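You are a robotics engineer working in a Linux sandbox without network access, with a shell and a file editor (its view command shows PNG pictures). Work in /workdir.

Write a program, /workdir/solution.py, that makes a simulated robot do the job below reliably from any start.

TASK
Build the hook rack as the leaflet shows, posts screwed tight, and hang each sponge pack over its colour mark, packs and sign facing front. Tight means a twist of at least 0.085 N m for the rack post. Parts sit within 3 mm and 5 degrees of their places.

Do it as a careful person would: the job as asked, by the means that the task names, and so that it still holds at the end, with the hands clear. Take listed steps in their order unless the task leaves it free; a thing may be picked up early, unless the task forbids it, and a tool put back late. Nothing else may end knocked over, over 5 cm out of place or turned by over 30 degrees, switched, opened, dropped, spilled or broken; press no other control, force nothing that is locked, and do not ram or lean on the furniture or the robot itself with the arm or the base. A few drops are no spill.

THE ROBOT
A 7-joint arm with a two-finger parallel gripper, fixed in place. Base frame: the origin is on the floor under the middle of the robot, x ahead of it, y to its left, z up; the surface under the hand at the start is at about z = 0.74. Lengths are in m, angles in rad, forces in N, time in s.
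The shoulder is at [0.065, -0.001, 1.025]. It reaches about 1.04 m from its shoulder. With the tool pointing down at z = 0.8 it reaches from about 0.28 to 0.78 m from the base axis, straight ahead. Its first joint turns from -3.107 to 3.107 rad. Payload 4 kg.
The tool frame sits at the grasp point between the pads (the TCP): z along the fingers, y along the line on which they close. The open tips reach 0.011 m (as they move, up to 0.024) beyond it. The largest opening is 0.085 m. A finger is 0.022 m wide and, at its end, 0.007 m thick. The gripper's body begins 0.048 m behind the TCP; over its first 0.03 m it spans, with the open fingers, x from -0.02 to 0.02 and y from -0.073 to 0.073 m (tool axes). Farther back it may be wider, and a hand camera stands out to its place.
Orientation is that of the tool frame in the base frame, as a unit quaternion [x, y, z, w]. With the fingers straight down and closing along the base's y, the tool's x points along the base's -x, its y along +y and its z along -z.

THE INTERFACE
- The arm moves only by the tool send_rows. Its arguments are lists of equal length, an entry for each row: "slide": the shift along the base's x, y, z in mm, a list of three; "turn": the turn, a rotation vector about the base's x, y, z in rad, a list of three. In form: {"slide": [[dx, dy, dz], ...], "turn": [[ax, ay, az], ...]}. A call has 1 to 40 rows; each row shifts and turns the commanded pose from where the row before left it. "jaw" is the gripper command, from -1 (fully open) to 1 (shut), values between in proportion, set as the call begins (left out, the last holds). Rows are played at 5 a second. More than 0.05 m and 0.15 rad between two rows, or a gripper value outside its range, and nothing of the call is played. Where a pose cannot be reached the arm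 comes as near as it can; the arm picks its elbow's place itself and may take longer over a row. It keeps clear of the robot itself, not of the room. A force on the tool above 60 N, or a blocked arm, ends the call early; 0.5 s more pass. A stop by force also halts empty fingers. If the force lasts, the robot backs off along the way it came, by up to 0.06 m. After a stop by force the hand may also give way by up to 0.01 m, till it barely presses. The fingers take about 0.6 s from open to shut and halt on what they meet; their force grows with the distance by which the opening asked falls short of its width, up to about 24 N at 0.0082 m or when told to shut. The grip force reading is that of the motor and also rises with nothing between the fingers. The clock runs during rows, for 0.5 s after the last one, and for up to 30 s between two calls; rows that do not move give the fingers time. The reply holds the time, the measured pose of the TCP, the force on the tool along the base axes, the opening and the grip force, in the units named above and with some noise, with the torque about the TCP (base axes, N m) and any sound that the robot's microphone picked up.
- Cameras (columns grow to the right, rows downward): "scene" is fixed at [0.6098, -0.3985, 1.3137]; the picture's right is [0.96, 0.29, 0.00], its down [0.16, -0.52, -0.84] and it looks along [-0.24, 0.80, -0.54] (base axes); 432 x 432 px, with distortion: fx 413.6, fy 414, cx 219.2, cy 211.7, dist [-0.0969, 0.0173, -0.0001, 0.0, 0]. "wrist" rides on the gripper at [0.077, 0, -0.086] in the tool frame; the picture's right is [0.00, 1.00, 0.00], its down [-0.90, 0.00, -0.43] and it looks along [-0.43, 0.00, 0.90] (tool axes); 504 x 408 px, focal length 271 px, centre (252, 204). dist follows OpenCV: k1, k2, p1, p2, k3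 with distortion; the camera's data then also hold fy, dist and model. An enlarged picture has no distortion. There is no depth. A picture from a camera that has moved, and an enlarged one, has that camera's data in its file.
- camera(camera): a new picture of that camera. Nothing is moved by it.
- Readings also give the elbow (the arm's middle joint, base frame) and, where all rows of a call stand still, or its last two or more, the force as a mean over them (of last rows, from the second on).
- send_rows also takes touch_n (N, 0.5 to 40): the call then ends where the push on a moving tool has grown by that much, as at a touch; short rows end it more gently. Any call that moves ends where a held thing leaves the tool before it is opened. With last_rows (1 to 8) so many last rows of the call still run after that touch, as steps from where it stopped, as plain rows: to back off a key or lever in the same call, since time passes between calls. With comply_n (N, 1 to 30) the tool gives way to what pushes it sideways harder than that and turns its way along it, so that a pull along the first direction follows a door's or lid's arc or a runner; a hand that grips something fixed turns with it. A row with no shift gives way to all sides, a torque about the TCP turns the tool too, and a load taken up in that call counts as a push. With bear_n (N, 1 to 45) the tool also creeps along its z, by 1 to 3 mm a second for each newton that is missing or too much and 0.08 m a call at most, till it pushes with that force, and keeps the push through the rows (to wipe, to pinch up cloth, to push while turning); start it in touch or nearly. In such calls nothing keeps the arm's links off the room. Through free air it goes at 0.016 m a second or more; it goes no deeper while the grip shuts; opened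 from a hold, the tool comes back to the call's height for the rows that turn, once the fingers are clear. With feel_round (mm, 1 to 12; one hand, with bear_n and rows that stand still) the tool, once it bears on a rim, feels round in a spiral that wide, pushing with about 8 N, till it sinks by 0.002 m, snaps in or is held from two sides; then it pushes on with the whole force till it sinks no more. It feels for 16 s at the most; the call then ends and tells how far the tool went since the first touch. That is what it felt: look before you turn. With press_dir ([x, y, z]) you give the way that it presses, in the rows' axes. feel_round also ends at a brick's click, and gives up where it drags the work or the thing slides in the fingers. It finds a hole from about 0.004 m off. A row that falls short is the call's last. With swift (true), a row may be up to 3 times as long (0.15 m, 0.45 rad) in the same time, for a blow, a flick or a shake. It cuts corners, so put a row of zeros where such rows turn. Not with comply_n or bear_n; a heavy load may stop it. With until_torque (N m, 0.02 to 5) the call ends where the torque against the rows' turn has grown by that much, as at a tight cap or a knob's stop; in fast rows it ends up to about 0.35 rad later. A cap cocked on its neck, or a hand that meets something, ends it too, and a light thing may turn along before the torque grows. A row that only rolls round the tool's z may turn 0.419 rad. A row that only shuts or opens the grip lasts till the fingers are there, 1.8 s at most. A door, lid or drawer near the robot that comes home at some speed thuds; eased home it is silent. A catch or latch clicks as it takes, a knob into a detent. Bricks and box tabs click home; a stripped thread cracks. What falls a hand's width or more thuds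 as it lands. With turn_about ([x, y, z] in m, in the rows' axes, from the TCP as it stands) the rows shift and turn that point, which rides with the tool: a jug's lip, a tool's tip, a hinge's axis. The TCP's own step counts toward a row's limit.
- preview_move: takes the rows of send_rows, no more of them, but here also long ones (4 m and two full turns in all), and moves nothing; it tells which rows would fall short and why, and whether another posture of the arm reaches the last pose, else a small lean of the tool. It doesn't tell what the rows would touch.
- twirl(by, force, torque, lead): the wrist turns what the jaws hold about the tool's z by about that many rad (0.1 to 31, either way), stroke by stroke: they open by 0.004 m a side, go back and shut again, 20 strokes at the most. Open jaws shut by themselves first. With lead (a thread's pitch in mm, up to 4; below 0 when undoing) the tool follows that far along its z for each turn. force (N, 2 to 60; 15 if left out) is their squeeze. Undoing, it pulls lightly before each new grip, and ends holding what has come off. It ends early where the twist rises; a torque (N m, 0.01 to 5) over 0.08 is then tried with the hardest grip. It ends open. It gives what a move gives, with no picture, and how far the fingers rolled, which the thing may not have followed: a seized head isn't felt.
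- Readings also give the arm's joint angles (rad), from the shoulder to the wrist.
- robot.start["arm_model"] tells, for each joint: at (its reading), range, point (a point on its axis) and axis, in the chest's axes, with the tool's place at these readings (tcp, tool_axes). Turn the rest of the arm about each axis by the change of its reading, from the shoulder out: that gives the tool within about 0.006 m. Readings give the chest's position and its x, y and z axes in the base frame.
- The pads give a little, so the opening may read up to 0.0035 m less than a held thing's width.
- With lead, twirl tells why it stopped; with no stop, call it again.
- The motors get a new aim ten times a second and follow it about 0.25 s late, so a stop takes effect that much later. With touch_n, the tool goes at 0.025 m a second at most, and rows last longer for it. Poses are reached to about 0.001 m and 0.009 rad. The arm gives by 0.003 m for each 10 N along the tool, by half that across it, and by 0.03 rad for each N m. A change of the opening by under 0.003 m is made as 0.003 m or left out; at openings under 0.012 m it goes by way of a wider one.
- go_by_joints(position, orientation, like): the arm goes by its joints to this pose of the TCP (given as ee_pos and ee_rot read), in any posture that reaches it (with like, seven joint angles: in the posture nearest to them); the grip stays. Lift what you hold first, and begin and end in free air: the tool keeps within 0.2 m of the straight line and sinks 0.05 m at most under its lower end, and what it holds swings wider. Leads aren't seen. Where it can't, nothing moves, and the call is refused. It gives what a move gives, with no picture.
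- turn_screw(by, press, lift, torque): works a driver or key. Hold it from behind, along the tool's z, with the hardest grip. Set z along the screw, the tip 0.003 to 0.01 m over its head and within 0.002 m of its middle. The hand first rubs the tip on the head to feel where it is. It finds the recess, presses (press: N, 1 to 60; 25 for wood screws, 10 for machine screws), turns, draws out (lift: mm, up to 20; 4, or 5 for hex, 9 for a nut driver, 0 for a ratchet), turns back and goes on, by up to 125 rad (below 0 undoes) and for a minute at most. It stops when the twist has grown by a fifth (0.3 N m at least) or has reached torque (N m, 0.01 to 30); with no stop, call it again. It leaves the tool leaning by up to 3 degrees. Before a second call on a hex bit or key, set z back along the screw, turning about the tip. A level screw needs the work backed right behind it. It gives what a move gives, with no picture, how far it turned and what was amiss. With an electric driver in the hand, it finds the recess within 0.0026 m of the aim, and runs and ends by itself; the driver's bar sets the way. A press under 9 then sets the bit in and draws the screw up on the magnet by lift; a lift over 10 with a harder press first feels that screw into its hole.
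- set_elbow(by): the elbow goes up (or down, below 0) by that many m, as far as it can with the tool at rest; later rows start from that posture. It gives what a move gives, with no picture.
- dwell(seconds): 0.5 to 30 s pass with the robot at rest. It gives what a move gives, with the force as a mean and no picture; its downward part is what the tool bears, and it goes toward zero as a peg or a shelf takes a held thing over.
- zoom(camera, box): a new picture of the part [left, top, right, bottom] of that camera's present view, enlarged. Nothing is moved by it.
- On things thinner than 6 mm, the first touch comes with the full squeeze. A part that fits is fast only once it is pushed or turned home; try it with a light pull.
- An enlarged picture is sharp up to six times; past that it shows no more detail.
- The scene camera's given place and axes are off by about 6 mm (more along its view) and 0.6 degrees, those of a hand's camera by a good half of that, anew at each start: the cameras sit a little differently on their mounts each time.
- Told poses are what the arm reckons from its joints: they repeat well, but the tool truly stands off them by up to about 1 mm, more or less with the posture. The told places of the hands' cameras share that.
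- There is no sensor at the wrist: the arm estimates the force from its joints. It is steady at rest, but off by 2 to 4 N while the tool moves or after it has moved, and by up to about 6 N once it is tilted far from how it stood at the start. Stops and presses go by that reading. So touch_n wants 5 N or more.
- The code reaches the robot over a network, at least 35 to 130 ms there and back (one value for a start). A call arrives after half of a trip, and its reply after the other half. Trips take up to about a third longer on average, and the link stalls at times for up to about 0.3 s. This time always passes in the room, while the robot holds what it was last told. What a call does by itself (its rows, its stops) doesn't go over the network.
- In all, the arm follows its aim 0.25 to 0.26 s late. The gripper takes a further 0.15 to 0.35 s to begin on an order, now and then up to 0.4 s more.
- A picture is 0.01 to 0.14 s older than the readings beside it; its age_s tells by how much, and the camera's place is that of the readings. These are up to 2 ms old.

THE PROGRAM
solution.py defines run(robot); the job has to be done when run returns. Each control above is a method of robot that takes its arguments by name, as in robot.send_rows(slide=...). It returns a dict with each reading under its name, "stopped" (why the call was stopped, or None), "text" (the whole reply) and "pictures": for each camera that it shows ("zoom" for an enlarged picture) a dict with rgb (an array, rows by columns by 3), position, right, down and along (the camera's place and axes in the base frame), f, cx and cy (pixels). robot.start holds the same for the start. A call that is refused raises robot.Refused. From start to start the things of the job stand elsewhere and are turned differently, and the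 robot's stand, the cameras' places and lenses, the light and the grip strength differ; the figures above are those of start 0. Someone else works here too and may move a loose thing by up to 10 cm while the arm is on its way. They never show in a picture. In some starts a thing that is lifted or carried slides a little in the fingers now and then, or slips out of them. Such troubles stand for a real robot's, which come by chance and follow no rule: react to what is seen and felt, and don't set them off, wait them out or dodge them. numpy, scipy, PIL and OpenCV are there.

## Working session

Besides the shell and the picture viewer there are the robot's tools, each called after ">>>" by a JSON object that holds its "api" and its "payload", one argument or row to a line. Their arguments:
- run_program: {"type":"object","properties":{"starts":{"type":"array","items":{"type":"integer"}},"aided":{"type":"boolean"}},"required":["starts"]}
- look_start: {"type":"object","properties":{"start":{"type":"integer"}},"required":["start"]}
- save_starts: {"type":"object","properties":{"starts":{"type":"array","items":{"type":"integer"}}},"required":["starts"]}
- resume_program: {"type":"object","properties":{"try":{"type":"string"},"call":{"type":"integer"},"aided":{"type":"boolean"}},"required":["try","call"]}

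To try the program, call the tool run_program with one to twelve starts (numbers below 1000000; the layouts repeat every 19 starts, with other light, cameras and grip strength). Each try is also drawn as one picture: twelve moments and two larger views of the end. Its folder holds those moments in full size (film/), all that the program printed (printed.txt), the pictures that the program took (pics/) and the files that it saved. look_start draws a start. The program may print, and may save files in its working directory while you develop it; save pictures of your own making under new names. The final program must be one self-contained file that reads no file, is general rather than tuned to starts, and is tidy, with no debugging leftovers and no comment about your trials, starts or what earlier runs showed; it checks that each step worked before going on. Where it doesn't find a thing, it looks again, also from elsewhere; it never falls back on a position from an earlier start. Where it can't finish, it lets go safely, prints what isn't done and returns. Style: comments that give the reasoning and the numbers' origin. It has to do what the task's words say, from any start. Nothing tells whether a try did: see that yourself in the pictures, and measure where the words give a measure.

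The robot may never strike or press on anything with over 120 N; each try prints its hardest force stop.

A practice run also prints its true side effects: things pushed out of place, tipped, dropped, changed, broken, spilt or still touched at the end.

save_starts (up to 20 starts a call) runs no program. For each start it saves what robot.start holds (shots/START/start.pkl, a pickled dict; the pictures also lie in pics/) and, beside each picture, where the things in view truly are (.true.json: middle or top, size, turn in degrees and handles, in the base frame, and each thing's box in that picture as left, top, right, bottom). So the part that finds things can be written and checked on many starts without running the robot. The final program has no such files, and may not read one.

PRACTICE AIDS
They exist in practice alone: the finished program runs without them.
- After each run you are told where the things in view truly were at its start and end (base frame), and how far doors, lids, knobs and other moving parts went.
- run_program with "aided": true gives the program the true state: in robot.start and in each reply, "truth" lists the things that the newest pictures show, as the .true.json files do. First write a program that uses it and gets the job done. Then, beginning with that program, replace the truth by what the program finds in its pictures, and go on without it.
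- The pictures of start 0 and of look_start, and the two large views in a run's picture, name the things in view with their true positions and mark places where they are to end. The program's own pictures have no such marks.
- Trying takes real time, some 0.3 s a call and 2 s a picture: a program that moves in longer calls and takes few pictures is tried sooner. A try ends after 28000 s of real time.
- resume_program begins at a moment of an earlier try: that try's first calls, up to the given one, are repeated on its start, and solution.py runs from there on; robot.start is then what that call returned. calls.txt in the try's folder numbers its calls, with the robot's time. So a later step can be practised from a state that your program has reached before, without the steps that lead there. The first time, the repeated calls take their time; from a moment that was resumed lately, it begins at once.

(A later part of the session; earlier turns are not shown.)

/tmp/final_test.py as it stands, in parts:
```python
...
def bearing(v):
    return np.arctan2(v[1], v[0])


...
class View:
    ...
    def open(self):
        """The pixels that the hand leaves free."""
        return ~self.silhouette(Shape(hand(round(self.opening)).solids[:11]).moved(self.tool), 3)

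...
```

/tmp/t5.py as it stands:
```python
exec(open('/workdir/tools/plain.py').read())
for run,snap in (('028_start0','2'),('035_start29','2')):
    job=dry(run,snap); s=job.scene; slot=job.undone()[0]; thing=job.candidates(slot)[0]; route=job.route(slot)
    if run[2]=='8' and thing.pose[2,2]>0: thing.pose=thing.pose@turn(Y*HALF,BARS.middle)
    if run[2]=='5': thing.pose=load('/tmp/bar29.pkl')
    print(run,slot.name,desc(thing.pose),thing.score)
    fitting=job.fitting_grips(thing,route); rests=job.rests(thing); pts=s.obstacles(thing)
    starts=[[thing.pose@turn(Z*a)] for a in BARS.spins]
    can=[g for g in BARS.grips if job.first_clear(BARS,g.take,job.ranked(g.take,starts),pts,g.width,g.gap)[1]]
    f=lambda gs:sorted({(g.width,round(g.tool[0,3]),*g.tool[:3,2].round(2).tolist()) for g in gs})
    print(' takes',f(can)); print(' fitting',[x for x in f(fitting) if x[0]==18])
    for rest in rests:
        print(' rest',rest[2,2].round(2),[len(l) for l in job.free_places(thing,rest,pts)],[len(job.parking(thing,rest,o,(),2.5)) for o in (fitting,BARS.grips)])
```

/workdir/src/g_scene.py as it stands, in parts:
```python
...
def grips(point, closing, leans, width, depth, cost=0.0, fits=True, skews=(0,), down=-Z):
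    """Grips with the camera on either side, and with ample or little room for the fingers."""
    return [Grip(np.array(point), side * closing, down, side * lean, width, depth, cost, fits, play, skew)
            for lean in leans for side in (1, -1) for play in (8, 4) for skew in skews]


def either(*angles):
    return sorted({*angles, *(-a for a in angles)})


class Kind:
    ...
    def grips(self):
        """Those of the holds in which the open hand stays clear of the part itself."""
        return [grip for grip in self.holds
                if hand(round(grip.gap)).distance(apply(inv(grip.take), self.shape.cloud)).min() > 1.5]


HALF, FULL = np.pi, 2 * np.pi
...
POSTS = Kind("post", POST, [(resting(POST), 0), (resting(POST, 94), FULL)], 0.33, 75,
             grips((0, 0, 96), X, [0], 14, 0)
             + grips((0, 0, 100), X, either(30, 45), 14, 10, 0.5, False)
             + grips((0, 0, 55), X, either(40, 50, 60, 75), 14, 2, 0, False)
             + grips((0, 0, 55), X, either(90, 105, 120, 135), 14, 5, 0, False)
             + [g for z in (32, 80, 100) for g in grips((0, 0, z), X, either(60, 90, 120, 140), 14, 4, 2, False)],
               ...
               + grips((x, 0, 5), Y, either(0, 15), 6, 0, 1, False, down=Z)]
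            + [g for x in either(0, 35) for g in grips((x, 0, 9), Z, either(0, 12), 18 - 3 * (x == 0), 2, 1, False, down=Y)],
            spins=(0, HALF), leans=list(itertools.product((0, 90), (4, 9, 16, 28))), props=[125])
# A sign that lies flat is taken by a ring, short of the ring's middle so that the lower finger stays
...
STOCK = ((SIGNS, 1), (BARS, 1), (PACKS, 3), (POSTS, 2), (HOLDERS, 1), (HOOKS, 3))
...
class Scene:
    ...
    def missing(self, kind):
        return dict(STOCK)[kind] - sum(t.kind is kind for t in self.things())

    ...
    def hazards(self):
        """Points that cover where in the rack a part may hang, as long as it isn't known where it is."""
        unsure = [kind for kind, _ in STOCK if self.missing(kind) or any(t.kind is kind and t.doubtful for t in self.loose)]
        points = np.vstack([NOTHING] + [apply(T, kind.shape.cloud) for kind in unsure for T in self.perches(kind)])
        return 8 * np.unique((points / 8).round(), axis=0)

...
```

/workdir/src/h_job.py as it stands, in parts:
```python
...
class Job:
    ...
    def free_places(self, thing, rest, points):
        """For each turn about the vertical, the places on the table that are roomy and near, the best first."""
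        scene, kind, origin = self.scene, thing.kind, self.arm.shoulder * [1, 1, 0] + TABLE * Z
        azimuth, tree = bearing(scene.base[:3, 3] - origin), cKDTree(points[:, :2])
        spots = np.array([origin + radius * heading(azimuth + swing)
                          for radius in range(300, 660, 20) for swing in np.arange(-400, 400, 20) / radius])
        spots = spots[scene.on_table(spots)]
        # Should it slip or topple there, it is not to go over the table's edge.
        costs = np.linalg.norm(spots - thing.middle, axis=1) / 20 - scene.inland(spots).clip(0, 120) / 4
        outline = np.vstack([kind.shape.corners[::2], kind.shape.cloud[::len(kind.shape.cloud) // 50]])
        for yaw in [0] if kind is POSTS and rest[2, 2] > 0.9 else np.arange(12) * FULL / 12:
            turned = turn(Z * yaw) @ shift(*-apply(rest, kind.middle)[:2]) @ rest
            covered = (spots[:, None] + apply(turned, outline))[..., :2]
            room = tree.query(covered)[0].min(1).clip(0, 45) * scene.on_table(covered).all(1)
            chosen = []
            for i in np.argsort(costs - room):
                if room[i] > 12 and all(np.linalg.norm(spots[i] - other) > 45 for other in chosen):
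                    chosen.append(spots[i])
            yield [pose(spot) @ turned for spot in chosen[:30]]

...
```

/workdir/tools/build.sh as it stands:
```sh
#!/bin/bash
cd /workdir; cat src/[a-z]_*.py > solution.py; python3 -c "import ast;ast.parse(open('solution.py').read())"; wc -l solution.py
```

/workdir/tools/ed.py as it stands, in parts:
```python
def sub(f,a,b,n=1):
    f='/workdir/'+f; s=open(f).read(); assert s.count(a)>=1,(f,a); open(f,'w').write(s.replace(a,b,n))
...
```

```bash
cd /workdir && cat > /tmp/e1.py <<'EOF'
exec(open('/workdir/tools/ed.py').read())
sub('src/h_job.py','''        for yaw in [0] if kind is POSTS and rest[2, 2] > 0.9 else np.arange(12) * FULL / 12:
''','''        square = bearing(scene.leaflet[:3, 0]) - bearing(rest[:3, 0])  # a long part fits best along the table's edge
        for yaw in [0] if kind is POSTS and rest[2, 2] > 0.9 else square * kind.long + np.arange(12) * FULL / 12:
''')
sub('src/g_scene.py','''            + [g for x in either(0, 35) for g in grips((x, 0, 9), Z, either(0, 12), 18 - 3 * (x == 0), 2, 1, False, down=Y)],
''','''            + [g for x, width in ((-35, 18), (0, 15), (35, 18))
               for g in grips((x, 0, 9), Z, either(0, 12), width, 2, 1, False, down=Y)],
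''')
sub('src/g_scene.py','''        unsure = [kind for kind, _ in STOCK if self.missing(kind) or any(t.kind is kind and t.doubtful for t in self.loose)]
''','''        unsure = {kind for kind, _ in STOCK if self.missing(kind)} | {t.kind for t in self.loose if t.doubtful}
''')
EOF
python3 /tmp/e1.py; cat tools/ed.py; bash tools/build.sh; python3 /tmp/t5.py
```

```text
def sub(f,a,b,n=1):
    f='/workdir/'+f; s=open(f).read(); assert s.count(a)>=1,(f,a); open(f,'w').write(s.replace(a,b,n))
def between(f,a,b,new):
    f='/workdir/'+f; s=open(f).read(); i=s.index(a); j=s.index(b,i); open(f,'w').write(s[:i]+new+s[j:])
2414 solution.py
028_start0 bar [325.45 207.88 756.33] yaw -48.00 z[-0.02 -0.02 -1.  ] 0.6086799424819862
 takes [(6, -41, 0.26, 0.0, 0.97), (6, -35, 0.0, 0.0, 1.0), (6, -29, -0.26, 0.0, 0.97), (6, 29, 0.26, 0.0, 0.97), (6, 35, 0.0, 0.0, 1.0), (6, 41, -0.26, 0.0, 0.97)]
 fitting [(18, -55, 0.82, 0.57, 0.0), (18, -52, 0.71, 0.71, 0.0), (18, -49, 0.57, 0.82, 0.0), (18, -45, 0.42, 0.91, 0.0), (18, -18, -0.71, 0.71, 0.0), (18, -15, -0.82, 0.57, 0.0), (18, 15, 0.82, 0.57, 0.0), (18, 18, 0.71, 0.71, 0.0), (18, 21, 0.57, 0.82, 0.0), (18, 49, -0.57, 0.82, 0.0), (18, 52, -0.71, 0.71, 0.0)]
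 rest 1.0 [12, 0, 0, 0, 0, 2, 12, 0, 0, 0, 0, 2] [16, 16]
 rest 0.0 [10, 0, 0, 0, 0, 1, 9, 1, 0, 0, 0, 1] [15, 15]
 rest -0.57 [10, 0, 0, 0, 0, 1, 9, 1, 0, 0, 0, 2] [16, 16]
 rest -1.0 [12, 0, 0, 0, 0, 2, 12, 0, 0, 0, 0, 2] [0, 16]
035_start29 bar [453.36  85.89 745.71] yaw 8.21 z[ 0.14 -0.99 -0.02] 0.6366956339230148
 takes [(15, 0, 0.0, 1.0, 0.0), (18, -40, 0.21, 0.98, 0.0), (18, -35, 0.0, 1.0, 0.0), (18, 35, 0.0, 1.0, 0.0)]
 fitting [(18, -55, 0.82, 0.57, 0.0), (18, -49, 0.57, 0.82, 0.0), (18, -45, 0.42, 0.91, 0.0), (18, -18, -0.71, 0.71, 0.0), (18, -15, -0.82, 0.57, 0.0), (18, 18, 0.71, 0.71, 0.0), (18, 21, 0.57, 0.82, 0.0), (18, 52, -0.71, 0.71, 0.0), (18, 55, -0.82, 0.57, 0.0)]
 rest 1.0 [0, 0, 0, 0, 0, 1, 0, 0, 0, 0, 0, 1] [2, 2]
 rest -0.02 [0, 0, 0, 0, 0, 0, 0, 0, 0, 0, 0, 0] [0, 0]
```

```bash
cd /workdir && python3 tools/final.py && python3 -c "import solution" && grep -n "LOG\|DBG\|SNAP\|KEEP\|truth" solution.py; cp solution.py /tmp/final_036.py
```

```text
LEFT 370 def open(self):
UNUSED local explain bare
UNDEFINED build trouble
2281 lines
```

>>> {"api": "run_program", "payload": {
  "starts": [101,102,103,104,105,106]
}}

```text
start 101: the program ran to its end; ended at 1167 s after 506 calls; force stops 0; side effects: none; picture: runs/036_start101/film.png
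truly, at the start (base frame, m): hook rack base middle [0.519, 0.291, 0.751], turned -46.0 degrees; notched bar middle [0.498, 0.072, 0.749], turned -47.0 degrees; saddle hook middle [0.609, 0.058, 0.771], turned -41.0 degrees; saddle hook middle [0.642, 0.028, 0.771], turned -41.0 degrees; saddle hook middle [0.676, -0.002, 0.771], turned -41.0 degrees; pink sponge pack middle [0.318, 0.404, 0.785], turned -51.0 degrees; orange sponge pack middle [0.418, 0.522, 0.785], turned -75.0 degrees; purple sponge pack middle [0.256, 0.37, 0.785], turned -21.0 degrees; hook rack sign middle [0.431, 0.225, 0.766], turned 136.0 degrees; rack post middle [0.74, 0.159, 0.75], turned -7.0 degrees; rack post middle [0.75, 0.12, 0.75], turned 4.0 degrees; hook holder middle [0.657, 0.044, 0.76], turned -41.0 degrees; wrapped soap middle [0.696, -0.145, 0.765], turned -45.0 degrees; lip balm middle [0.75, -0.092, 0.773], turned -45.0 degrees
truly, at the end (base frame, m): hook rack base middle [0.519, 0.291, 0.751], turned -46.0 degrees; notched bar middle [0.544, 0.315, 0.881], turned -46.0 degrees; saddle hook middle [0.473, 0.346, 0.877], turned -46.0 degrees; saddle hook middle [0.523, 0.295, 0.877], turned -46.0 degrees; saddle hook middle [0.572, 0.245, 0.877], turned -46.0 degrees; pink sponge pack middle [0.471, 0.344, 0.838], turned -46.0 degrees; orange sponge pack middle [0.52, 0.292, 0.838], turned -46.0 degrees; purple sponge pack middle [0.568, 0.241, 0.838], turned -46.0 degrees; hook rack sign middle [0.544, 0.316, 0.916], turned -46.0 degrees; rack post middle [0.631, 0.226, 0.831], turned 129.0 degrees; rack post middle [0.457, 0.406, 0.831], turned 165.0 degrees; address label middle [0.285, 0.582, 0.815], turned -45.0 degrees; face powder box middle [0.11, 0.449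, 0.752], turned -45.0 degrees; mascara box middle [0.177, 0.53, 0.751], turned -45.0 degrees; label feeder middle [0.33, 0.626, 0.777], turned -45.0 degrees; hook rack leaflet middle [0.717, 0.454, 0.873], turned -40.0 degrees
truly, parts that move: brown carton back top flap turns from 90 (shut) to 0 (open) degrees: 0 at the start, 0 to 0 on the way, 0 at the end; brown carton right top flap turns from 90 (shut) to 0 (open) degrees: -0 at the start, -0 to -0 on the way, -0 at the end; brown carton back bottom flap turns from 90 (shut) to 0 (open) degrees: 0 at the start, 0 to 0 on the way, 0 at the end; brown carton right wall turns from 90 (shut) to 0 (open) degrees: 2 at the start, 2 to 2 on the way, 2 at the end; brown carton right bottom flap turns from 90 (shut) to 0 (open) degrees: -0 at the start, -0 to -0 on the way, -0 at the end; brown carton back wall turns from 90 (shut) to 0 (open) degrees: 178 at the start, 178 to 178 on the way, 178 at the end
The rack is built, and every part was seen in its place.

start 102: the program ran to its end; ended at 992 s after 445 calls; force stops 0; side effects: none; picture: runs/036_start102/film.png
truly, at the start (base frame, m): hook rack base middle [0.464, 0.445, 0.751], turned -41.0 degrees; notched bar middle [0.364, 0.364, 0.749], turned -31.0 degrees; saddle hook middle [0.366, 0.153, 0.771], turned -47.0 degrees; saddle hook middle [0.396, 0.12, 0.771], turned -47.0 degrees; saddle hook middle [0.426, 0.087, 0.771], turned -47.0 degrees; pink sponge pack middle [0.169, 0.4, 0.785], turned -47.0 degrees; orange sponge pack middle [0.342, 0.603, 0.785], turned 34.0 degrees; purple sponge pack middle [0.196, 0.449, 0.785], turned 156.0 degrees; hook rack sign middle [0.332, 0.297, 0.766], turned -45.0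 degrees; rack post middle [0.638, 0.287, 0.818], turned 135.0 degrees; rack post middle [0.558, 0.246, 0.818], turned 125.0 degrees; address label middle [0.179, 0.688, 0.815], turned -45.0 degrees; mascara box middle [0.071, 0.636, 0.751], turned -45.0 degrees; face powder box middle [0.004, 0.555, 0.752], turned -45.0 degrees; label feeder middle [0.223, 0.733, 0.777], turned -45.0 degrees
truly, at the end (base frame, m): hook rack base middle [0.464, 0.446, 0.751], turned -41.0 degrees; notched bar middle [0.487, 0.471, 0.881], turned -41.0 degrees; saddle hook middle [0.52, 0.404, 0.877], turned -41.0 degrees; saddle hook middle [0.468, 0.449, 0.877], turned -41.0 degrees; saddle hook middle [0.414, 0.496, 0.877], turned -41.0 degrees; pink sponge pack middle [0.411, 0.493, 0.838], turned -42.0 degrees; orange sponge pack middle [0.464, 0.445, 0.838], turned -41.0 degrees; purple sponge pack middle [0.515, 0.399, 0.838], turned -43.0 degrees; hook rack sign middle [0.487, 0.471, 0.916], turned -41.0 degrees; rack post middle [0.393, 0.554, 0.831], turned 172.0 degrees; rack post middle [0.581, 0.389, 0.831], turned 136.0 degrees; hook rack leaflet middle [0.657, 0.57, 0.873], turned -46.0 degrees
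truly, parts that move: brown carton back wall turns from 90 (shut) to 0 (open) degrees: 178 at the start, 178 to 178 on the way, 178 at the end; brown carton right top flap turns from 90 (shut) to 0 (open) degrees: -0 at the start, -0 to -0 on the way, -0 at the end; brown carton back bottom flap turns from 90 (shut) to 0 (open) degrees: 0 at the start, 0 to 0 on the way, 0 at the end; brown carton right bottom flap turns from 90 (shut) to 0 (open) degrees: -0 at the start, -0 to -0 on the way, -0 at the end; brown carton right wall turns from 90 (shut) to 0 (open) degrees: 2 at the start, 2 to 2 on the way, 2 at the end
The rack is built, and every part was seen in its place.

start 103: the program ran to its end; ended at 1590 s after 673 calls; force stops 0; side effects: none; picture: runs/036_start103/film.png
truly, at the start (base frame, m): hook rack base middle [0.468, 0.451, 0.751], turned -48.0 degrees; notched bar middle [0.433, 0.191, 0.749], turned 131.0 degrees; saddle hook middle [0.54, 0.224, 0.771], turned -45.0 degrees; saddle hook middle [0.572, 0.192, 0.771], turned -45.0 degrees; saddle hook middle [0.604, 0.16, 0.771], turned -45.0 degrees; pink sponge pack middle [0.32, 0.584, 0.785], turned -69.0 degrees; orange sponge pack middle [0.341, 0.65, 0.785], turned -59.0 degrees; purple sponge pack middle [0.219, 0.492, 0.785], turned -47.0 degrees; hook rack sign middle [0.346, 0.371, 0.766], turned -44.0 degrees; rack post middle [0.649, 0.32, 0.75], turned -76.0 degrees; rack post middle [0.701, 0.28, 0.75], turned -11.0 degrees; wrapped soap middle [0.661, 0.032, 0.765], turned -45.0 degrees; hook holder middle [0.588, 0.207, 0.76], turned -45.0 degrees; lip balm middle [0.714, 0.085, 0.773], turned -45.0 degrees; face cream jar middle [0.765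, 0.136, 0.762], turned -45.0 degrees; roll-on perfume middle [0.813, 0.184, 0.78], turned -45.0 degrees
truly, at the end (base frame, m): hook rack base middle [0.468, 0.451, 0.751], turned -48.0 degrees; notched bar middle [0.494, 0.474, 0.881], turned -48.0 degrees; saddle hook middle [0.518, 0.403, 0.877], turned -48.0 degrees; saddle hook middle [0.425, 0.507, 0.877], turned -48.0 degrees; saddle hook middle [0.472, 0.455, 0.877], turned -48.0 degrees; pink sponge pack middle [0.422, 0.504, 0.838], turned -49.0 degrees; orange sponge pack middle [0.468, 0.452, 0.838], turned -49.0 degrees; purple sponge pack middle [0.514, 0.4, 0.838], turned -48.0 degrees; hook rack sign middle [0.494, 0.474, 0.916], turned -48.0 degrees; rack post middle [0.577, 0.381, 0.831], turned -33.0 degrees; rack post middle [0.411, 0.568, 0.831], turned 174.0 degrees; hook rack leaflet middle [0.692, 0.583, 0.873], turned -39.0 degrees; hook holder middle [0.588, 0.208, 0.76], turned -45.0 degrees; address label middle [0.25, 0.759, 0.815], turned -45.0 degrees; label feeder middle [0.294, 0.803, 0.777], turned -45.0 degrees
truly, parts that move: brown carton right wall turns from 90 (shut) to 0 (open) degrees: 2 at the start, 2 to 2 on the way, 2 at the end; brown carton back bottom flap turns from 90 (shut) to 0 (open) degrees: 0 at the start, 0 to 0 on the way, 0 at the end; brown carton right bottom flap turns from 90 (shut) to 0 (open) degrees: -0 at the start, -0 to -0 on the way, -0 at the end; brown carton right top flap turns from 90 (shut) to 0 (open) degrees: -0 at the start, -0 to -0 on the way, -0 at the end
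Setback: the arm stopped: stopped in row 16: the held thing left the tool; the commanded pose is now the measured one
Setback: there is no clear way for the hand
Setback: the arm stopped: stopped in row 9: the held thing left the tool; the commanded pose is now the measured one
Setback: there is no clear way for the hand
Setback: there is no clear way for the hand
Setback: the sign isn't where it was
The rack is built, and every part was seen in its place.

start 104: the program ran to its end; ended at 3860 s after 1595 calls; force stops 0; side effects: none; picture: runs/036_start104/film.png
truly, at the start (base frame, m): hook rack base middle [0.448, 0.327, 0.751], turned -41.0 degrees; notched bar middle [0.431, 0.11, 0.749], turned 136.0 degrees; saddle hook middle [0.569, 0.155, 0.771], turned -44.0 degrees; saddle hook middle [0.601, 0.124, 0.771], turned -44.0 degrees; saddle hook middle [0.633, 0.093, 0.771], turned -44.0 degrees; pink sponge pack middle [0.289, 0.448, 0.785], turned -49.0 degrees; orange sponge pack middle [0.327, 0.579, 0.785], turned -48.0 degrees; purple sponge pack middle [0.268, 0.244, 0.785], turned -58.0 degrees; hook rack sign middle [0.411, 0.217, 0.766], turned -44.0 degrees; rack post middle [0.619, 0.225, 0.818], turned 131.0 degrees; rack post middle [0.738, 0.211, 0.818], turned 121.0 degrees; hook holder middle [0.616, 0.139, 0.76], turned -44.0 degrees; wrapped soap middle [0.626, -0.074, 0.765], turned -45.0 degrees; lip balm middle [0.679, -0.021, 0.773], turned -45.0 degrees; face cream jar middle [0.73, 0.03, 0.762], turned -45.0 degrees; roll-on perfume middle [0.778, 0.078, 0.78], turned -45.0 degrees
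truly, at the end (base frame, m): hook rack base middle [0.448, 0.327, 0.751], turned -41.0 degrees; notched bar middle [0.254, 0.443, 0.754], turned -121.0 degrees; saddle hook middle [0.296, 0.511, 0.779], turned 75.0 degrees; saddle hook middle [0.255, 0.451, 0.782], turned 60.0 degrees; saddle hook middle [0.222, 0.383, 0.786], turned 57.0 degrees; pink sponge pack middle [0.25, 0.372, 0.761], turned 72.0 degrees; orange sponge pack middle [0.283, 0.433, 0.759], turned 59.0 degrees; purple sponge pack middle [0.404, 0.143, 0.785], turned -48.0 degrees; hook rack sign middle [0.209, 0.326, 0.748], turned 113.0 degrees; rack post middle [0.377, 0.436, 0.831], turned 162.0 degrees; rack post middle [0.565, 0.272, 0.831], turned -86.0 degrees; hook rack leaflet middle [0.624, 0.475, 0.873], turned -37.0 degrees; hook holder middle [0.616, 0.14, 0.76], turned -44.0 degrees; serum bottle middle [0.822, 0.122, 0.784], turned -45.0 degrees; roll-on perfume middle [0.778, 0.078, 0.78], turned -45.0 degrees
truly, parts that move: brown carton back top flap turns from 90 (shut) to 0 (open) degrees: 0 at the start, 0 to 0 on the way, 0 at the end; brown carton right top flap turns from 90 (shut) to 0 (open) degrees: -0 at the start, -0 to -0 on the way, -0 at the end; brown carton back bottom flap turns from 90 (shut) to 0 (open) degrees: 0 at the start, 0 to 0 on the way, 0 at the end; brown carton right bottom flap turns from 90 (shut) to 0 (open) degrees: -0 at the start, -0 to -0 on the way, -0 at the end; brown carton back wall turns from 90 (shut) to 0 (open) degrees: 178 at the start, 178 to 178 on the way, 178 at the end; brown carton right wall turns from 90 (shut) to 0 (open) degrees: 2 at the start, 2 to 2 on the way, 2 at the end
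Setback: no longer in place: bar
Setback: the rack isn't where it was
Setback: the arm stopped: stopped in row 3: the force on the tool changed by as much as was asked; the commanded pose now lies on the row's line, as far along as the tool got
Setback: no bar is to be found
Setback: there is no way to grip the bar
Not done: bar, sign

start 105: the program ran to its end; ended at 1306 s after 574 calls; force stops 0; side effects: hr hook1 on the floor; picture: runs/036_start105/film.png
truly, at the start (base frame, m): hook rack base middle [0.528, 0.302, 0.751], turned 117.0 degrees; notched bar middle [0.494, 0.037, 0.749], turned 128.0 degrees; saddle hook middle [0.604, 0.07, 0.771], turned -40.0 degrees; saddle hook middle [0.639, 0.041, 0.771], turned -40.0 degrees; saddle hook middle [0.674, 0.012, 0.771], turned -40.0 degrees; pink sponge pack middle [0.347, 0.425, 0.785], turned -8.0 degrees; orange sponge pack middle [0.431, 0.494, 0.785], turned -53.0 degrees; purple sponge pack middle [0.209, 0.303, 0.785], turned -11.0 degrees; hook rack sign middle [0.45, 0.202, 0.766], turned -45.0 degrees; rack post middle [0.7, 0.167, 0.818], turned 107.0 degrees; rack post middle [0.761, 0.221, 0.818], turned 112.0 degrees; hook holder middle [0.653, 0.058, 0.76], turned -40.0 degrees; wrapped soap middle [0.696, -0.145, 0.765], turned -45.0 degrees; lip balm middle [0.75, -0.092, 0.773], turned -45.0 degrees; face cream jar middle [0.8, -0.041, 0.762], turned -45.0 degrees
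truly, at the end (base frame, m): hook rack base middle [0.529, 0.303, 0.751], turned 117.0 degrees; notched bar middle [0.317, 0.307, 0.749], turned -110.0 degrees; saddle hook middle [0.253, 0.257, 0.747], turned 115.0 degrees; saddle hook middle [0.197, 0.169, 0.006], turned -91.0 degrees; saddle hook middle [0.368, 0.362, 0.75], turned 70.0 degrees; pink sponge pack middle [0.325, 0.23, 0.785], turned 66.0 degrees; orange sponge pack middle [0.353, 0.292, 0.785], turned 61.0 degrees; purple sponge pack middle [0.471, 0.33, 0.767], turned 109.0 degrees; hook rack sign middle [0.683, 0.145, 0.766], turned 10.0 degrees; rack post middle [0.554, 0.175, 0.831], turned 121.0 degrees; rack post middle [0.441, 0.398, 0.831], turned 24.0 degrees; address label middle [0.285, 0.582, 0.815], turned -45.0 degrees; label feeder middle [0.33, 0.626, 0.777], turned -45.0 degrees; mascara box middle [0.177, 0.53, 0.751], turned -45.0 degrees; face powder box middle [0.11, 0.449, 0.752], turned -45.0 degrees
truly, parts that move: brown carton right top flap turns from 90 (shut) to 0 (open) degrees: -0 at the start, -0 to -0 on the way, -0 at the end; brown carton right bottom flap turns from 90 (shut) to 0 (open) degrees: -0 at the start, -0 to -0 on the way, -0 at the end; brown carton right wall turns from 90 (shut) to 0 (open) degrees: 2 at the start, 2 to 2 on the way, 2 at the end; brown carton back bottom flap turns from 90 (shut) to 0 (open) degrees: 0 at the start, 0 to 0 on the way, 0 at the end
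Setback: no longer in place: bar
Setback: there is no clear way for the hand
Setback: the bar isn't where it was
Setback: there is no clear way for the hand
Setback: there is no clear way for the hand
Setback: the bar isn't where it was
Setback: the rack isn't where it was
Setback: the rack isn't where it was
Not done: bar, sign

start 106: the program ran to its end; ended at 1335 s after 601 calls; force stops 0; side effects: none; picture: runs/036_start106/film.png
truly, at the start (base frame, m): hook rack base middle [0.483, 0.44, 0.751], turned -43.0 degrees; notched bar middle [0.337, 0.328, 0.749], turned -41.0 degrees; saddle hook middle [0.496, 0.176, 0.771], turned -27.0 degrees; saddle hook middle [0.536, 0.156, 0.771], turned -27.0 degrees; saddle hook middle [0.576, 0.136, 0.771], turned -27.0 degrees; pink sponge pack middle [0.293, 0.547, 0.785], turned -10.0 degrees; orange sponge pack middle [0.321, 0.653, 0.785], turned -22.0 degrees; purple sponge pack middle [0.216, 0.5, 0.785], turned -21.0 degrees; hook rack sign middle [0.382, 0.376, 0.766], turned 129.0 degrees; rack post middle [0.671, 0.342, 0.75], turned 30.0 degrees; rack post middle [0.75, 0.278, 0.75], turned -126.0 degrees; hook holder middle [0.546, 0.175, 0.76], turned -27.0 degrees
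truly, at the end (base frame, m): hook rack base middle [0.483, 0.44, 0.751], turned -43.0 degrees; notched bar middle [0.506, 0.465, 0.881], turned 137.0 degrees; saddle hook middle [0.487, 0.444, 0.877], turned -43.0 degrees; saddle hook middle [0.538, 0.396, 0.877], turned -43.0 degrees; saddle hook middle [0.435, 0.492, 0.877], turned -43.0 degrees; pink sponge pack middle [0.432, 0.489, 0.838], turned -43.0 degrees; orange sponge pack middle [0.483, 0.44, 0.838], turned -43.0 degrees; purple sponge pack middle [0.534, 0.392, 0.838], turned -44.0 degrees; hook rack sign middle [0.506, 0.465, 0.916], turned -43.0 degrees; rack post middle [0.415, 0.551, 0.831], turned -74.0 degrees; rack post middle [0.598, 0.38, 0.831], turned -78.0 degrees; address label middle [0.25, 0.759, 0.815], turned -45.0 degrees; face powder box middle [0.074, 0.626, 0.752], turned -45.0 degrees; mascara box middle [0.141, 0.707, 0.751], turned -45.0 degrees; hook holder middle [0.545, 0.175, 0.76], turned -26.0 degrees; label feeder middle [0.294, 0.803, 0.777], turned -45.0 degrees
truly, parts that move: brown carton back wall turns from 90 (shut) to 0 (open) degrees: 178 at the start, 178 to 178 on the way, 178 at the end; brown carton right wall turns from 90 (shut) to 0 (open) degrees: 2 at the start, 2 to 2 on the way, 2 at the end; brown carton right bottom flap turns from 90 (shut) to 0 (open) degrees: -0 at the start, -0 to -0 on the way, -0 at the end; brown carton back bottom flap turns from 90 (shut) to 0 (open) degrees: 0 at the start, 0 to 0 on the way, 0 at the end; brown carton back top flap turns from 90 (shut) to 0 (open) degrees: 0 at the start, 0 to 0 on the way, 0 at the end; brown carton right top flap turns from 90 (shut) to 0 (open) degrees: -0 at the start, -0 to -0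 on the way, -0 at the end
Setback: the arm stopped: stopped in row 7: the held thing left the tool; the commanded pose is now the measured one
Setback: there is no clear way for the hand
The rack is built, and every part was seen in its place.
```

```bash
cd /workdir; ls runs/036_start104 runs/036_start104/film; ls runs/036_start104/pics | wc -l; cat runs/036_start105/printed.txt | head -20; grep -n "" runs/036_start105/calls.txt | sed -n '470,520p' | cut -c1-150; grep -h "CHECK bar" runs/03[0-5]_*/log.txt | awk '{print $(NF-2), $(NF-1)}' | tr '\n' ';'
```

```text
runs/036_start104:
calls.txt
film
film.png
pics
printed.txt
solution.py

runs/036_start104/film:
00_0s.png
01_59s.png
02_111s.png
03_329s.png
04_554s.png
05_852s.png
06_1170s.png
07_1818s.png
08_2140s.png
09_2678s.png
10_3153s.png
11_3860s.png
1974
Setback: no longer in place: bar
Setback: there is no clear way for the hand
Setback: the bar isn't where it was
Setback: there is no clear way for the hand
Setback: there is no clear way for the hand
Setback: the bar isn't where it was
Setback: the rack isn't where it was
Setback: the rack isn't where it was
Not done: bar, sign
470:470 1061.5 s send_rows
471:471 1061.5 s camera
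472:472 1061.6 s zoom
473:473 1067.4 s send_rows
474:474 1072.6 s send_rows
475:475 1072.7 s zoom
476:476 1075.2 s send_rows
477:477 1075.3 s zoom
478:478 1077.5 s send_rows
479:479 1078.8 s send_rows
480:480 1081.0 s send_rows
481:481 1081.0 s zoom
482:482 1081.1 s zoom
483:483 1090.3 s send_rows
484:484 1090.3 s zoom
485:485 1090.4 s zoom
486:486 1092.8 s send_rows
487:487 1092.8 s zoom
488:488 1092.9 s zoom
489:489 1097.1 s send_rows
490:490 1099.1 s send_rows
491:491 1102.0 s send_rows
492:492 1106.3 s send_rows
493:493 1107.9 s send_rows
494:494 1108.0 s camera
495:495 1108.0 s zoom
496:496 1110.6 s send_rows
497:497 1110.6 s camera
498:498 1110.7 s zoom
499:499 1115.2 s send_rows
500:500 1120.6 s send_rows
501:501 1122.6 s send_rows
502:502 1123.9 s send_rows
503:503 1124.0 s camera
504:504 1124.0 s zoom
505:505 1126.8 s send_rows
506:506 1126.8 s camera
507:507 1126.9 s zoom
508:508 1131.6 s send_rows
509:509 1138.4 s send_rows
510:510 1138.5 s zoom
511:511 1141.3 s send_rows
512:512 1148.1 s send_rows
513:513 1149.6 s send_rows
514:514 1149.7 s camera
515:515 1149.7 s zoom
516:516 1152.3 s send_rows
517:517 1152.4 s camera
518:518 1152.4 s zoom
519:519 1157.0 s send_rows
520:520 1162.6 s send_rows
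0.7 0.71;1.8 0.86;0.4 0.73;0.7 0.7;0.3 0.64;1.5 0.69;1.3 0.66;0.6 0.72;0.7 0.74;0.5 0.68;0.3 0.74;0.6 0.68;2.1 0.74;0.1 0.75;0.6 0.7;1.1 0.71;0.4 0.72;1.6 0.72;0.6 0.72;0.4 0.72;1.6 0.81;9.8 0.62;9.9 0.63;0.7 0.63;1.1 0.8;
```

View /workdir/runs/036_start105/film.png

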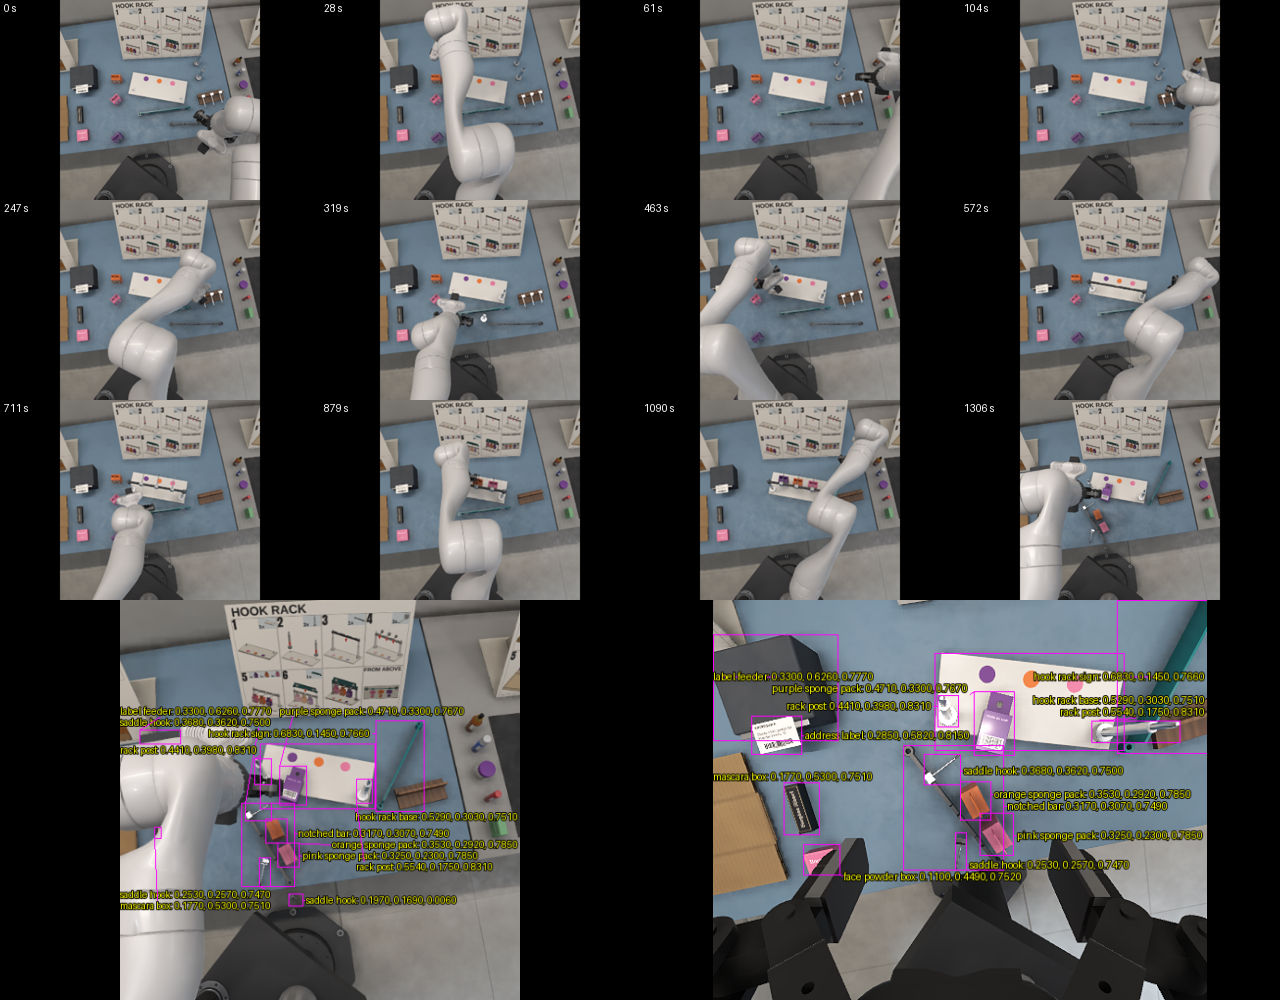

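```bash
cd /workdir && grep -H "CHECK bar" runs/0[23][0-9]_*/log.txt | sed 's/runs.//; s/.log.txt//' | awk '$(NF-2)>2.0' | cut -c1-140; ls runs/036_start105/pics | grep png | tr '\n' ' ' | sed 's/.png//g; s/_zoom/z/g; s/_wrist/w/g; s/_scene/s/g' | cut -c1-2600; echo; sed -n '405,470p' runs/036_start105/calls.txt | awk '{printf "%s:%s:%s ", $1,$2,substr($4,1,3)}'; cat src/d_vision.py
```

```text
021_start2:[531] CHECK bar [-0.08 -0.58  2.11] [ 4.1  -0.08 -0.03] 2.2 0.72 1150.4
023_start7:[376] CHECK bar [-0.22 -0.91  2.07] [ 3.44 -0.08 -0.05] 2.3 0.69 852.2
024_start6:[465] CHECK bar [0.22 0.38 2.1 ] [-7.47 -0.26 -0.01] 2.1 0.71 1058.1
025_start8:[449] CHECK bar [-0.26 -0.97  2.02] [ 2.83 -0.02 -0.05] 2.3 0.68 1022.4
028_start0:[504] CHECK bar [-0.06  3.06 -0.99] [-11.18  -1.14  -0.94] 3.2 0.71 1029.2
028_start17:[487] CHECK bar [-0.04 -0.81  1.89] [ 2.96 -0.37 -0.03] 2.1 0.69 1088.2
028_start18:[191] CHECK bar [-0.14 -0.16 10.04] [ 0.41  3.98 -0.11] 10.0 0.66 550.9
028_start18:[200] CHECK bar [ 0.05 -0.22 10.26] [-0.2   3.97 -0.07] 10.3 0.65 560.5
028_start18:[480] CHECK bar [ 0.4  -0.88  1.94] [2.78 0.37 0.14] 2.2 0.83 1007.8
031_start2:[530] CHECK bar [ 0.16 -1.18  1.71] [ 1.46 -0.05 -0.08] 2.1 0.74 1107.7
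035_start30:[353] CHECK bar [-0.08  0.12  9.8 ] [-0.68  4.16 -0.02] 9.8 0.62 910.6
035_start30:[362] CHECK bar [-0.15  0.11  9.94] [-0.46  4.08 -0.01] 9.9 0.63 922.9
000s 000w 006w 009w 011w 014w 015z 018w 019z 022w 023z 026w 027z 029w 030z 034w 035z 036z 039z 040z 041z 042z 044z 045z 046z 047z 050z 051z 052z 053z 055z 056z 057z 058z 062z 063z 064z 065z 069z 070z 071z 072z 075w 076z 078w 079z 083z 086z 090z 093z 095z 096w 106w 107z 110w 111z 113w 114z 116w 117z 121z 123z 127z 130z 132z 139w 140z 142w 143z 146z 148z 153z 155z 157z 158w 168w 169z 171w 172z 174w 175z 178w 179z 182z 184z 188z 192z 194z 195w 197z 199z 204w 205z 208w 209z 211w 212z 214w 215z 217w 218z 221z 223z 228z 230z 232z 233w 235z 240w 241z 243w 244z 247w 248z 250w 251z 254z 256z 260z 263z 265z 266w 269z 274w 275z 277w 278z 280w 281z 283w 284z 287z 289z 294z 297z 299z 300w 302z 307w 308z 310w 311z 313w 314z 317w 318z 321z 323z 327z 329z 332z 333w 335z 340w 341z 343w 344z 346w 347z 349w 350z 352z 354z 358z 360z 364z 366z 368z 369w 371z 376w 377z 379w 380z 383w 384z 386w 387z 390z 392z 396z 399z 401z 402w 404z 411w 412z 414w 415z 417w 418z 420w 421z 423z 425z 427w 428z 430w 431z 433w 434z 438z 440z 444z 445z 448z 449z 451z 452z 453w 455z 456z 458z 459z 464w 465z 468w 469z 471w 472z 483z 485z 487z 489w 490z 493w 494z 496w 497z 500w 501z 503w 504z 506w 507z 509w 510z 513z 515z 519z 520z 523z 524z 526z 527z 533w 534z 536w 537z 542w 543z 545w 546z 549z 554w 555z 557w 558z 563w 564z 566w 567z 572w 573z 575w 576z 583z 590w 591z 593w 594z 597z 599z 603z 604w 612w 614w 

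405:933.0:sen 406:934.2:sen 407:936.4:sen 408:936.4:zoo 409:936.5:zoo 410:949.0:sen 411:951.8:sen 412:951.8:zoo 413:951.9:zoo 414:954.3:sen 415:954.3:zoo 416:954.4:zoo 417:954.9:cam 418:959.8:sen 419:959.8:zoo 420:959.9:zoo 421:962.0:sen 422:962.0:zoo 423:962.1:zoo 424:964.1:sen 425:967.1:sen 426:972.7:sen 427:974.2:sen 428:974.3:cam 429:974.3:zoo 430:977.1:sen 431:977.2:cam 432:977.2:zoo 433:979.8:sen 434:979.9:cam 435:979.9:zoo 436:985.9:sen 437:990.4:sen 438:996.4:sen 439:997.5:sen 440:998.9:sen 441:1000.5:sen 442:1001.6:sen 443:1005.8:sen 444:1011.2:sen 445:1012.7:sen 446:1012.8:zoo 447:1014.9:sen 448:1015.0:zoo 449:1017.2:sen 450:1017.2:zoo 451:1026.9:sen 452:1027.0:cam 453:1027.0:zoo 454:1029.8:sen 455:1029.9:cam 456:1029.9:zoo 457:1032.5:sen 458:1032.6:cam 459:1032.6:zoo 460:1049.2:sen 461:1051.8:sen 462:1051.8:cam 463:1051.9:zoo 464:1054.5:sen 465:1054.5:cam 466:1054.6:zoo 467:1058.6:sen 468:1058.6:cam 469:1058.7:zoo 470:1061.5:sen 
# ---------------------------------------------------------------- measuring in pictures

class View:
    """A picture with its camera's pose, and the hand that stood in its way."""

    def __init__(self, picture, mount=np.eye(4), tool=None, opening=85):
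        self.rgb = np.asarray(picture["rgb"], np.uint8)
        self.told = pose(1000 * np.array(picture["position"]),
                         frame(np.array(picture["along"]), np.array(picture["down"])))
        self.focal = picture["f"]
        self.centre = np.array([picture["cx"], picture["cy"]]) - 0.5
        self.tool, self.opening, self.blurs = tool, opening, {}
        self.remount(mount)

    def remount(self, mount):
        self.camera = self.told @ mount
        self.eye = self.camera[:3, 3]

    def narrowed(self, columns):
        """The same view with fewer pixels."""
        scale = columns / self.rgb.shape[1]
        cx, cy = (self.centre + 0.5) * scale
        picture = dict(rgb=cv2.resize(self.rgb, None, fx=scale, fy=scale, interpolation=cv2.INTER_AREA),
                       position=self.eye / 1000, down=self.camera[:3, 1], along=self.camera[:3, 2],
                       f=self.focal * scale, cx=cx, cy=cy)
        return View(picture, tool=self.tool, opening=self.opening)

    def project(self, points):
        """Pixels, and depths along the view."""
        p = (points - self.eye) @ self.camera[:3, :3]
        depth = np.maximum(p[..., 2], 1.0)
        return self.centre + self.focal * p[..., :2] / depth[..., None], depth

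    def contains(self, points, border=3):
        pixels, _ = self.project(points)
        return ((pixels > border) & (pixels < np.array(self.rgb.shape[1::-1]) - 1 - border)).all(-1)

    def rays(self, pixels=None):
        if pixels is None:
            pixels = np.dstack(np.meshgrid(*map(np.arange, self.rgb.shape[1::-1])))
        rays = np.concatenate([(pixels - self.centre) / self.focal, np.ones_like(pixels[..., :1])], -1)
        return unit(rays) @ self.camera[:3, :3].T

    def on_plane(self, pixels, height):
        rays = self.rays(pixels)
        return self.eye + rays * (height - self.eye[2]) / np.minimum(rays[..., 2:], -1e-3)

    def silhouette(self, shape, grow=0):
        """The pixels that a shape covers, with a rim of so many more."""
        mask = np.zeros(self.rgb.shape[:2], np.uint8)
        for solid in shape.solids:
            pixels, depth = self.project(Shape([solid]).corners)
            if depth.min() > 1:
                cv2.fillConvexPoly(mask, cv2.convexHull(np.int32(np.clip(pixels.round(), -9999, 9999))), 1)
        return cv2.dilate(mask, np.ones((2 * grow + 1,) * 2)) > 0

    @cached_property
    def open(self):
        """The pixels that the hand leaves free."""
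        return ~self.silhouette(Shape(hand(round(self.opening)).solids[:11]).moved(self.tool), 3)

    def colours(self, points, blur=0.0):
        """The colours at a two-dimensional array of points; blur is in pixels."""
        level = int(np.clip(np.round(np.log2(max(blur, 0.1) / 0.7)), -1, 3))
        if level not in self.blurs:
            self.blurs[level] = cv2.GaussianBlur(self.rgb, (0, 0), 0.7 * 2.0 ** level)
        pixels = self.project(points)[0].astype(np.float32)
        return np.float32(cv2.remap(self.blurs[level], pixels, None, cv2.INTER_LINEAR,
                                    borderMode=cv2.BORDER_REPLICATE))

    def shows(self, points, others=None):
        """Which points lie in the picture with neither the hand nor the other things before them."""
        seen = self.contains(points)
        if self.tool is not None and seen.any():
            back = inv(self.tool)
            fingers = Shape(hand(round(self.opening)).solids[:12])
            seen[seen] = ~fingers.hides(apply(back, points[seen]), apply(back, self.eye), 1.0)
        if others is not None and seen.any():
            seen[seen] = ~others.hides(points[seen], self.eye, -0.3)
        return seen

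    def edges(self, shape, T, others=None):
        """A shape's edges that show here, in the shape's own frame."""
        edges = shape.edges(apply(inv(T), self.eye))
        points = apply(T, edges[:, :3])
        side_on = np.linalg.norm(np.cross(edges[:, 3:] @ T[:3, :3].T, unit(points - self.eye)), axis=1)
        return edges[self.shows(points, others) & (side_on > 0.2)]

    def seek(self, edges, T, reach):
        """Look across each edge, within reach, for the picture's own edge.

        Gives the points, the directions searched, the offsets found, and their weights (0 to 1).
        """
        points, along = apply(T, edges[:, :3]), edges[:, 3:] @ T[:3, :3].T
        across = unit(np.cross(along, points - self.eye))
        pixel = np.median(self.project(points)[1]) / self.focal
        reach = max(reach, 1.5 * pixel)
        offsets = np.linspace(-1.4, 1.4, 15) * reach
        step = offsets[1] - offsets[0]
        grid = points[:, None] + offsets[:, None] * across[:, None]
        # Three lines side by side average the grain away.
        profile = sum(self.colours(grid + side * max(step, pixel) * along[:, None], 0.6 * step / pixel)
                      for side in (-1.5, 0, 1.5)) / 3
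        slope = np.linalg.norm(profile[:, 2:] - profile[:, :-2], axis=2) * max(1, 0.7 * pixel / step)
        left, mid, right = slope[:, :-2], slope[:, 1:-1], slope[:, 2:]
        peak = (mid >= left) & (mid > right)
        where = offsets[2:-2] + step * (right - left) / np.maximum(4 * mid - 2 * left - 2 * right, 1e-6) * peak
        # Faint edges of shiny parts must count nearly as much as their glaring highlights.
        merit = peak * mid ** 2 / (mid ** 2 + EDGE_CONTRAST ** 2) * np.exp(-(where / reach) ** 2)
        best = np.arange(len(points)), merit.argmax(1)
        return points, across, where[best], merit[best]

    def confirms(self, edges, T, reach):
        """How many of the edge samples the picture confirms, in place and in direction."""
        points, across, offset, weight = self.seek(edges, T, reach)
        pixel = np.median(self.project(points)[1]) / self.focal
        ways = np.stack([across, np.cross(across, unit(points - self.eye))], 1) * max(pixel, reach * 0.43)
        points = (points + offset[:, None] * across)[:, None]
        slope = ((self.colours(points + ways, 0.7) - self.colours(points - ways, 0.7)) ** 2).sum(2)
        return weight @ ((slope[:, 0] - slope[:, 1]) / (slope.sum(1) + 1))


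EDGE_CONTRAST = 10.0  # grey levels; grain stays under about a third of it


def stitch(a, b, c, d):
    """Four quarters (top row first) as one picture. Each has its own exposure, which the seams reveal."""
    seams = [(a[:, -1], b[:, 0]), (c[:, -1], d[:, 0]), (a[-1], c[0]), (b[-1], d[0])]
    steps = [np.median(np.log((q.sum(1) + 1.0) / (p.sum(1) + 1.0))) for p, q in seams]
    gains = np.exp(np.linalg.pinv([[1, -1, 0, 0], [0, 0, 1, -1], [1, 0, -1, 0], [0, 1, 0, -1]]) @ steps)
    a, b, c, d = (gain * tile for gain, tile in zip(gains, (a, b, c, d)))
    return np.uint8(np.clip(np.vstack([np.hstack([a, b]), np.hstack([c, d])]).round(), 0, 255))


def twist_rows(points, across, about):
    """How offsets across edges change with a small shift and a small turn about a point."""
    return np.hstack([across, np.cross(points - about, across)])


def nudge(twist, about):
    return pose(twist[:3]) @ turn(twist[3:], about)


def fit(shape, T, views, slack, reaches=(4, 2, 1, 0.5), others=None, axes=np.eye(3), about=None):
    """Refine a pose on the edges in the views.

    slack tells how far the pose may be off: three shifts in mm and three turns in degrees, along
    the given axes, about the given point. Gives the pose and the share of edges that matched.
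    """
    about = apply(T, shape.corners.mean(0)) if about is None else about
    scale = np.kron(np.eye(2), axes) * np.array(slack) * [1, 1, 1, DEG, DEG, DEG]
    start, state = T, np.zeros(6)
    for reach in reaches:
        seen = [(view, view.edges(shape, T, others)) for view in views]
        seen = [(view, edges) for view, edges in seen if len(edges) > 5]
        if not seen:
            return T, 0.0
        for _ in range(3):
            points, across, offset, weight = map(np.concatenate, zip(*[v.seek(e, T, reach) for v, e in seen]))
            rows = twist_rows(points, across, about + (scale @ state)[:3]) @ scale
            # Neighbouring samples err alike, so each counts as if it were off by the whole reach.
            weighted = rows.T * weight / max(reach, 0.7) ** 2
            state += np.linalg.solve(weighted @ rows + np.eye(6), weighted @ offset - state)
            T = nudge(scale @ state, about) @ start
    return T, match(shape, T, views, others, min(0.7, 2 * reaches[-1]))


def best_fit(shape, guesses, *arguments, jolts=0):
    """The best fit from several guesses. The first is the likeliest, so the others must beat it clearly.

    Highlights and shadows run beside the true edges and may catch a fit; jolts of 3 mm shake it free.
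    """
    fits = [fit(shape, T, *arguments) for T in guesses]
    T, score = fits[np.argmax([score + 0.03 * (i == 0) for i, (_, score) in enumerate(fits)])]
    size = np.repeat([3, 6 / np.ptp(shape.corners, axis=0).max()], 3)
    for jolt in np.random.default_rng(0).normal(size=(jolts, 6)) * size:
        other, better = fit(shape, nudge(jolt, apply(T, shape.corners.mean(0))) @ T, *arguments)
        if better > score + 0.015:
            T, score = other, better
    return T, score


def match(shape, T, views, others=None, reach=0.7):
    """The share of a shape's edges that the views confirm."""
    total, count = 0.0, 15
    for view in views:
        edges = view.edges(shape, T, others)
        if len(edges) > 5:
            total += view.confirms(edges, T, reach)
            count += len(edges)
    return total / count
```

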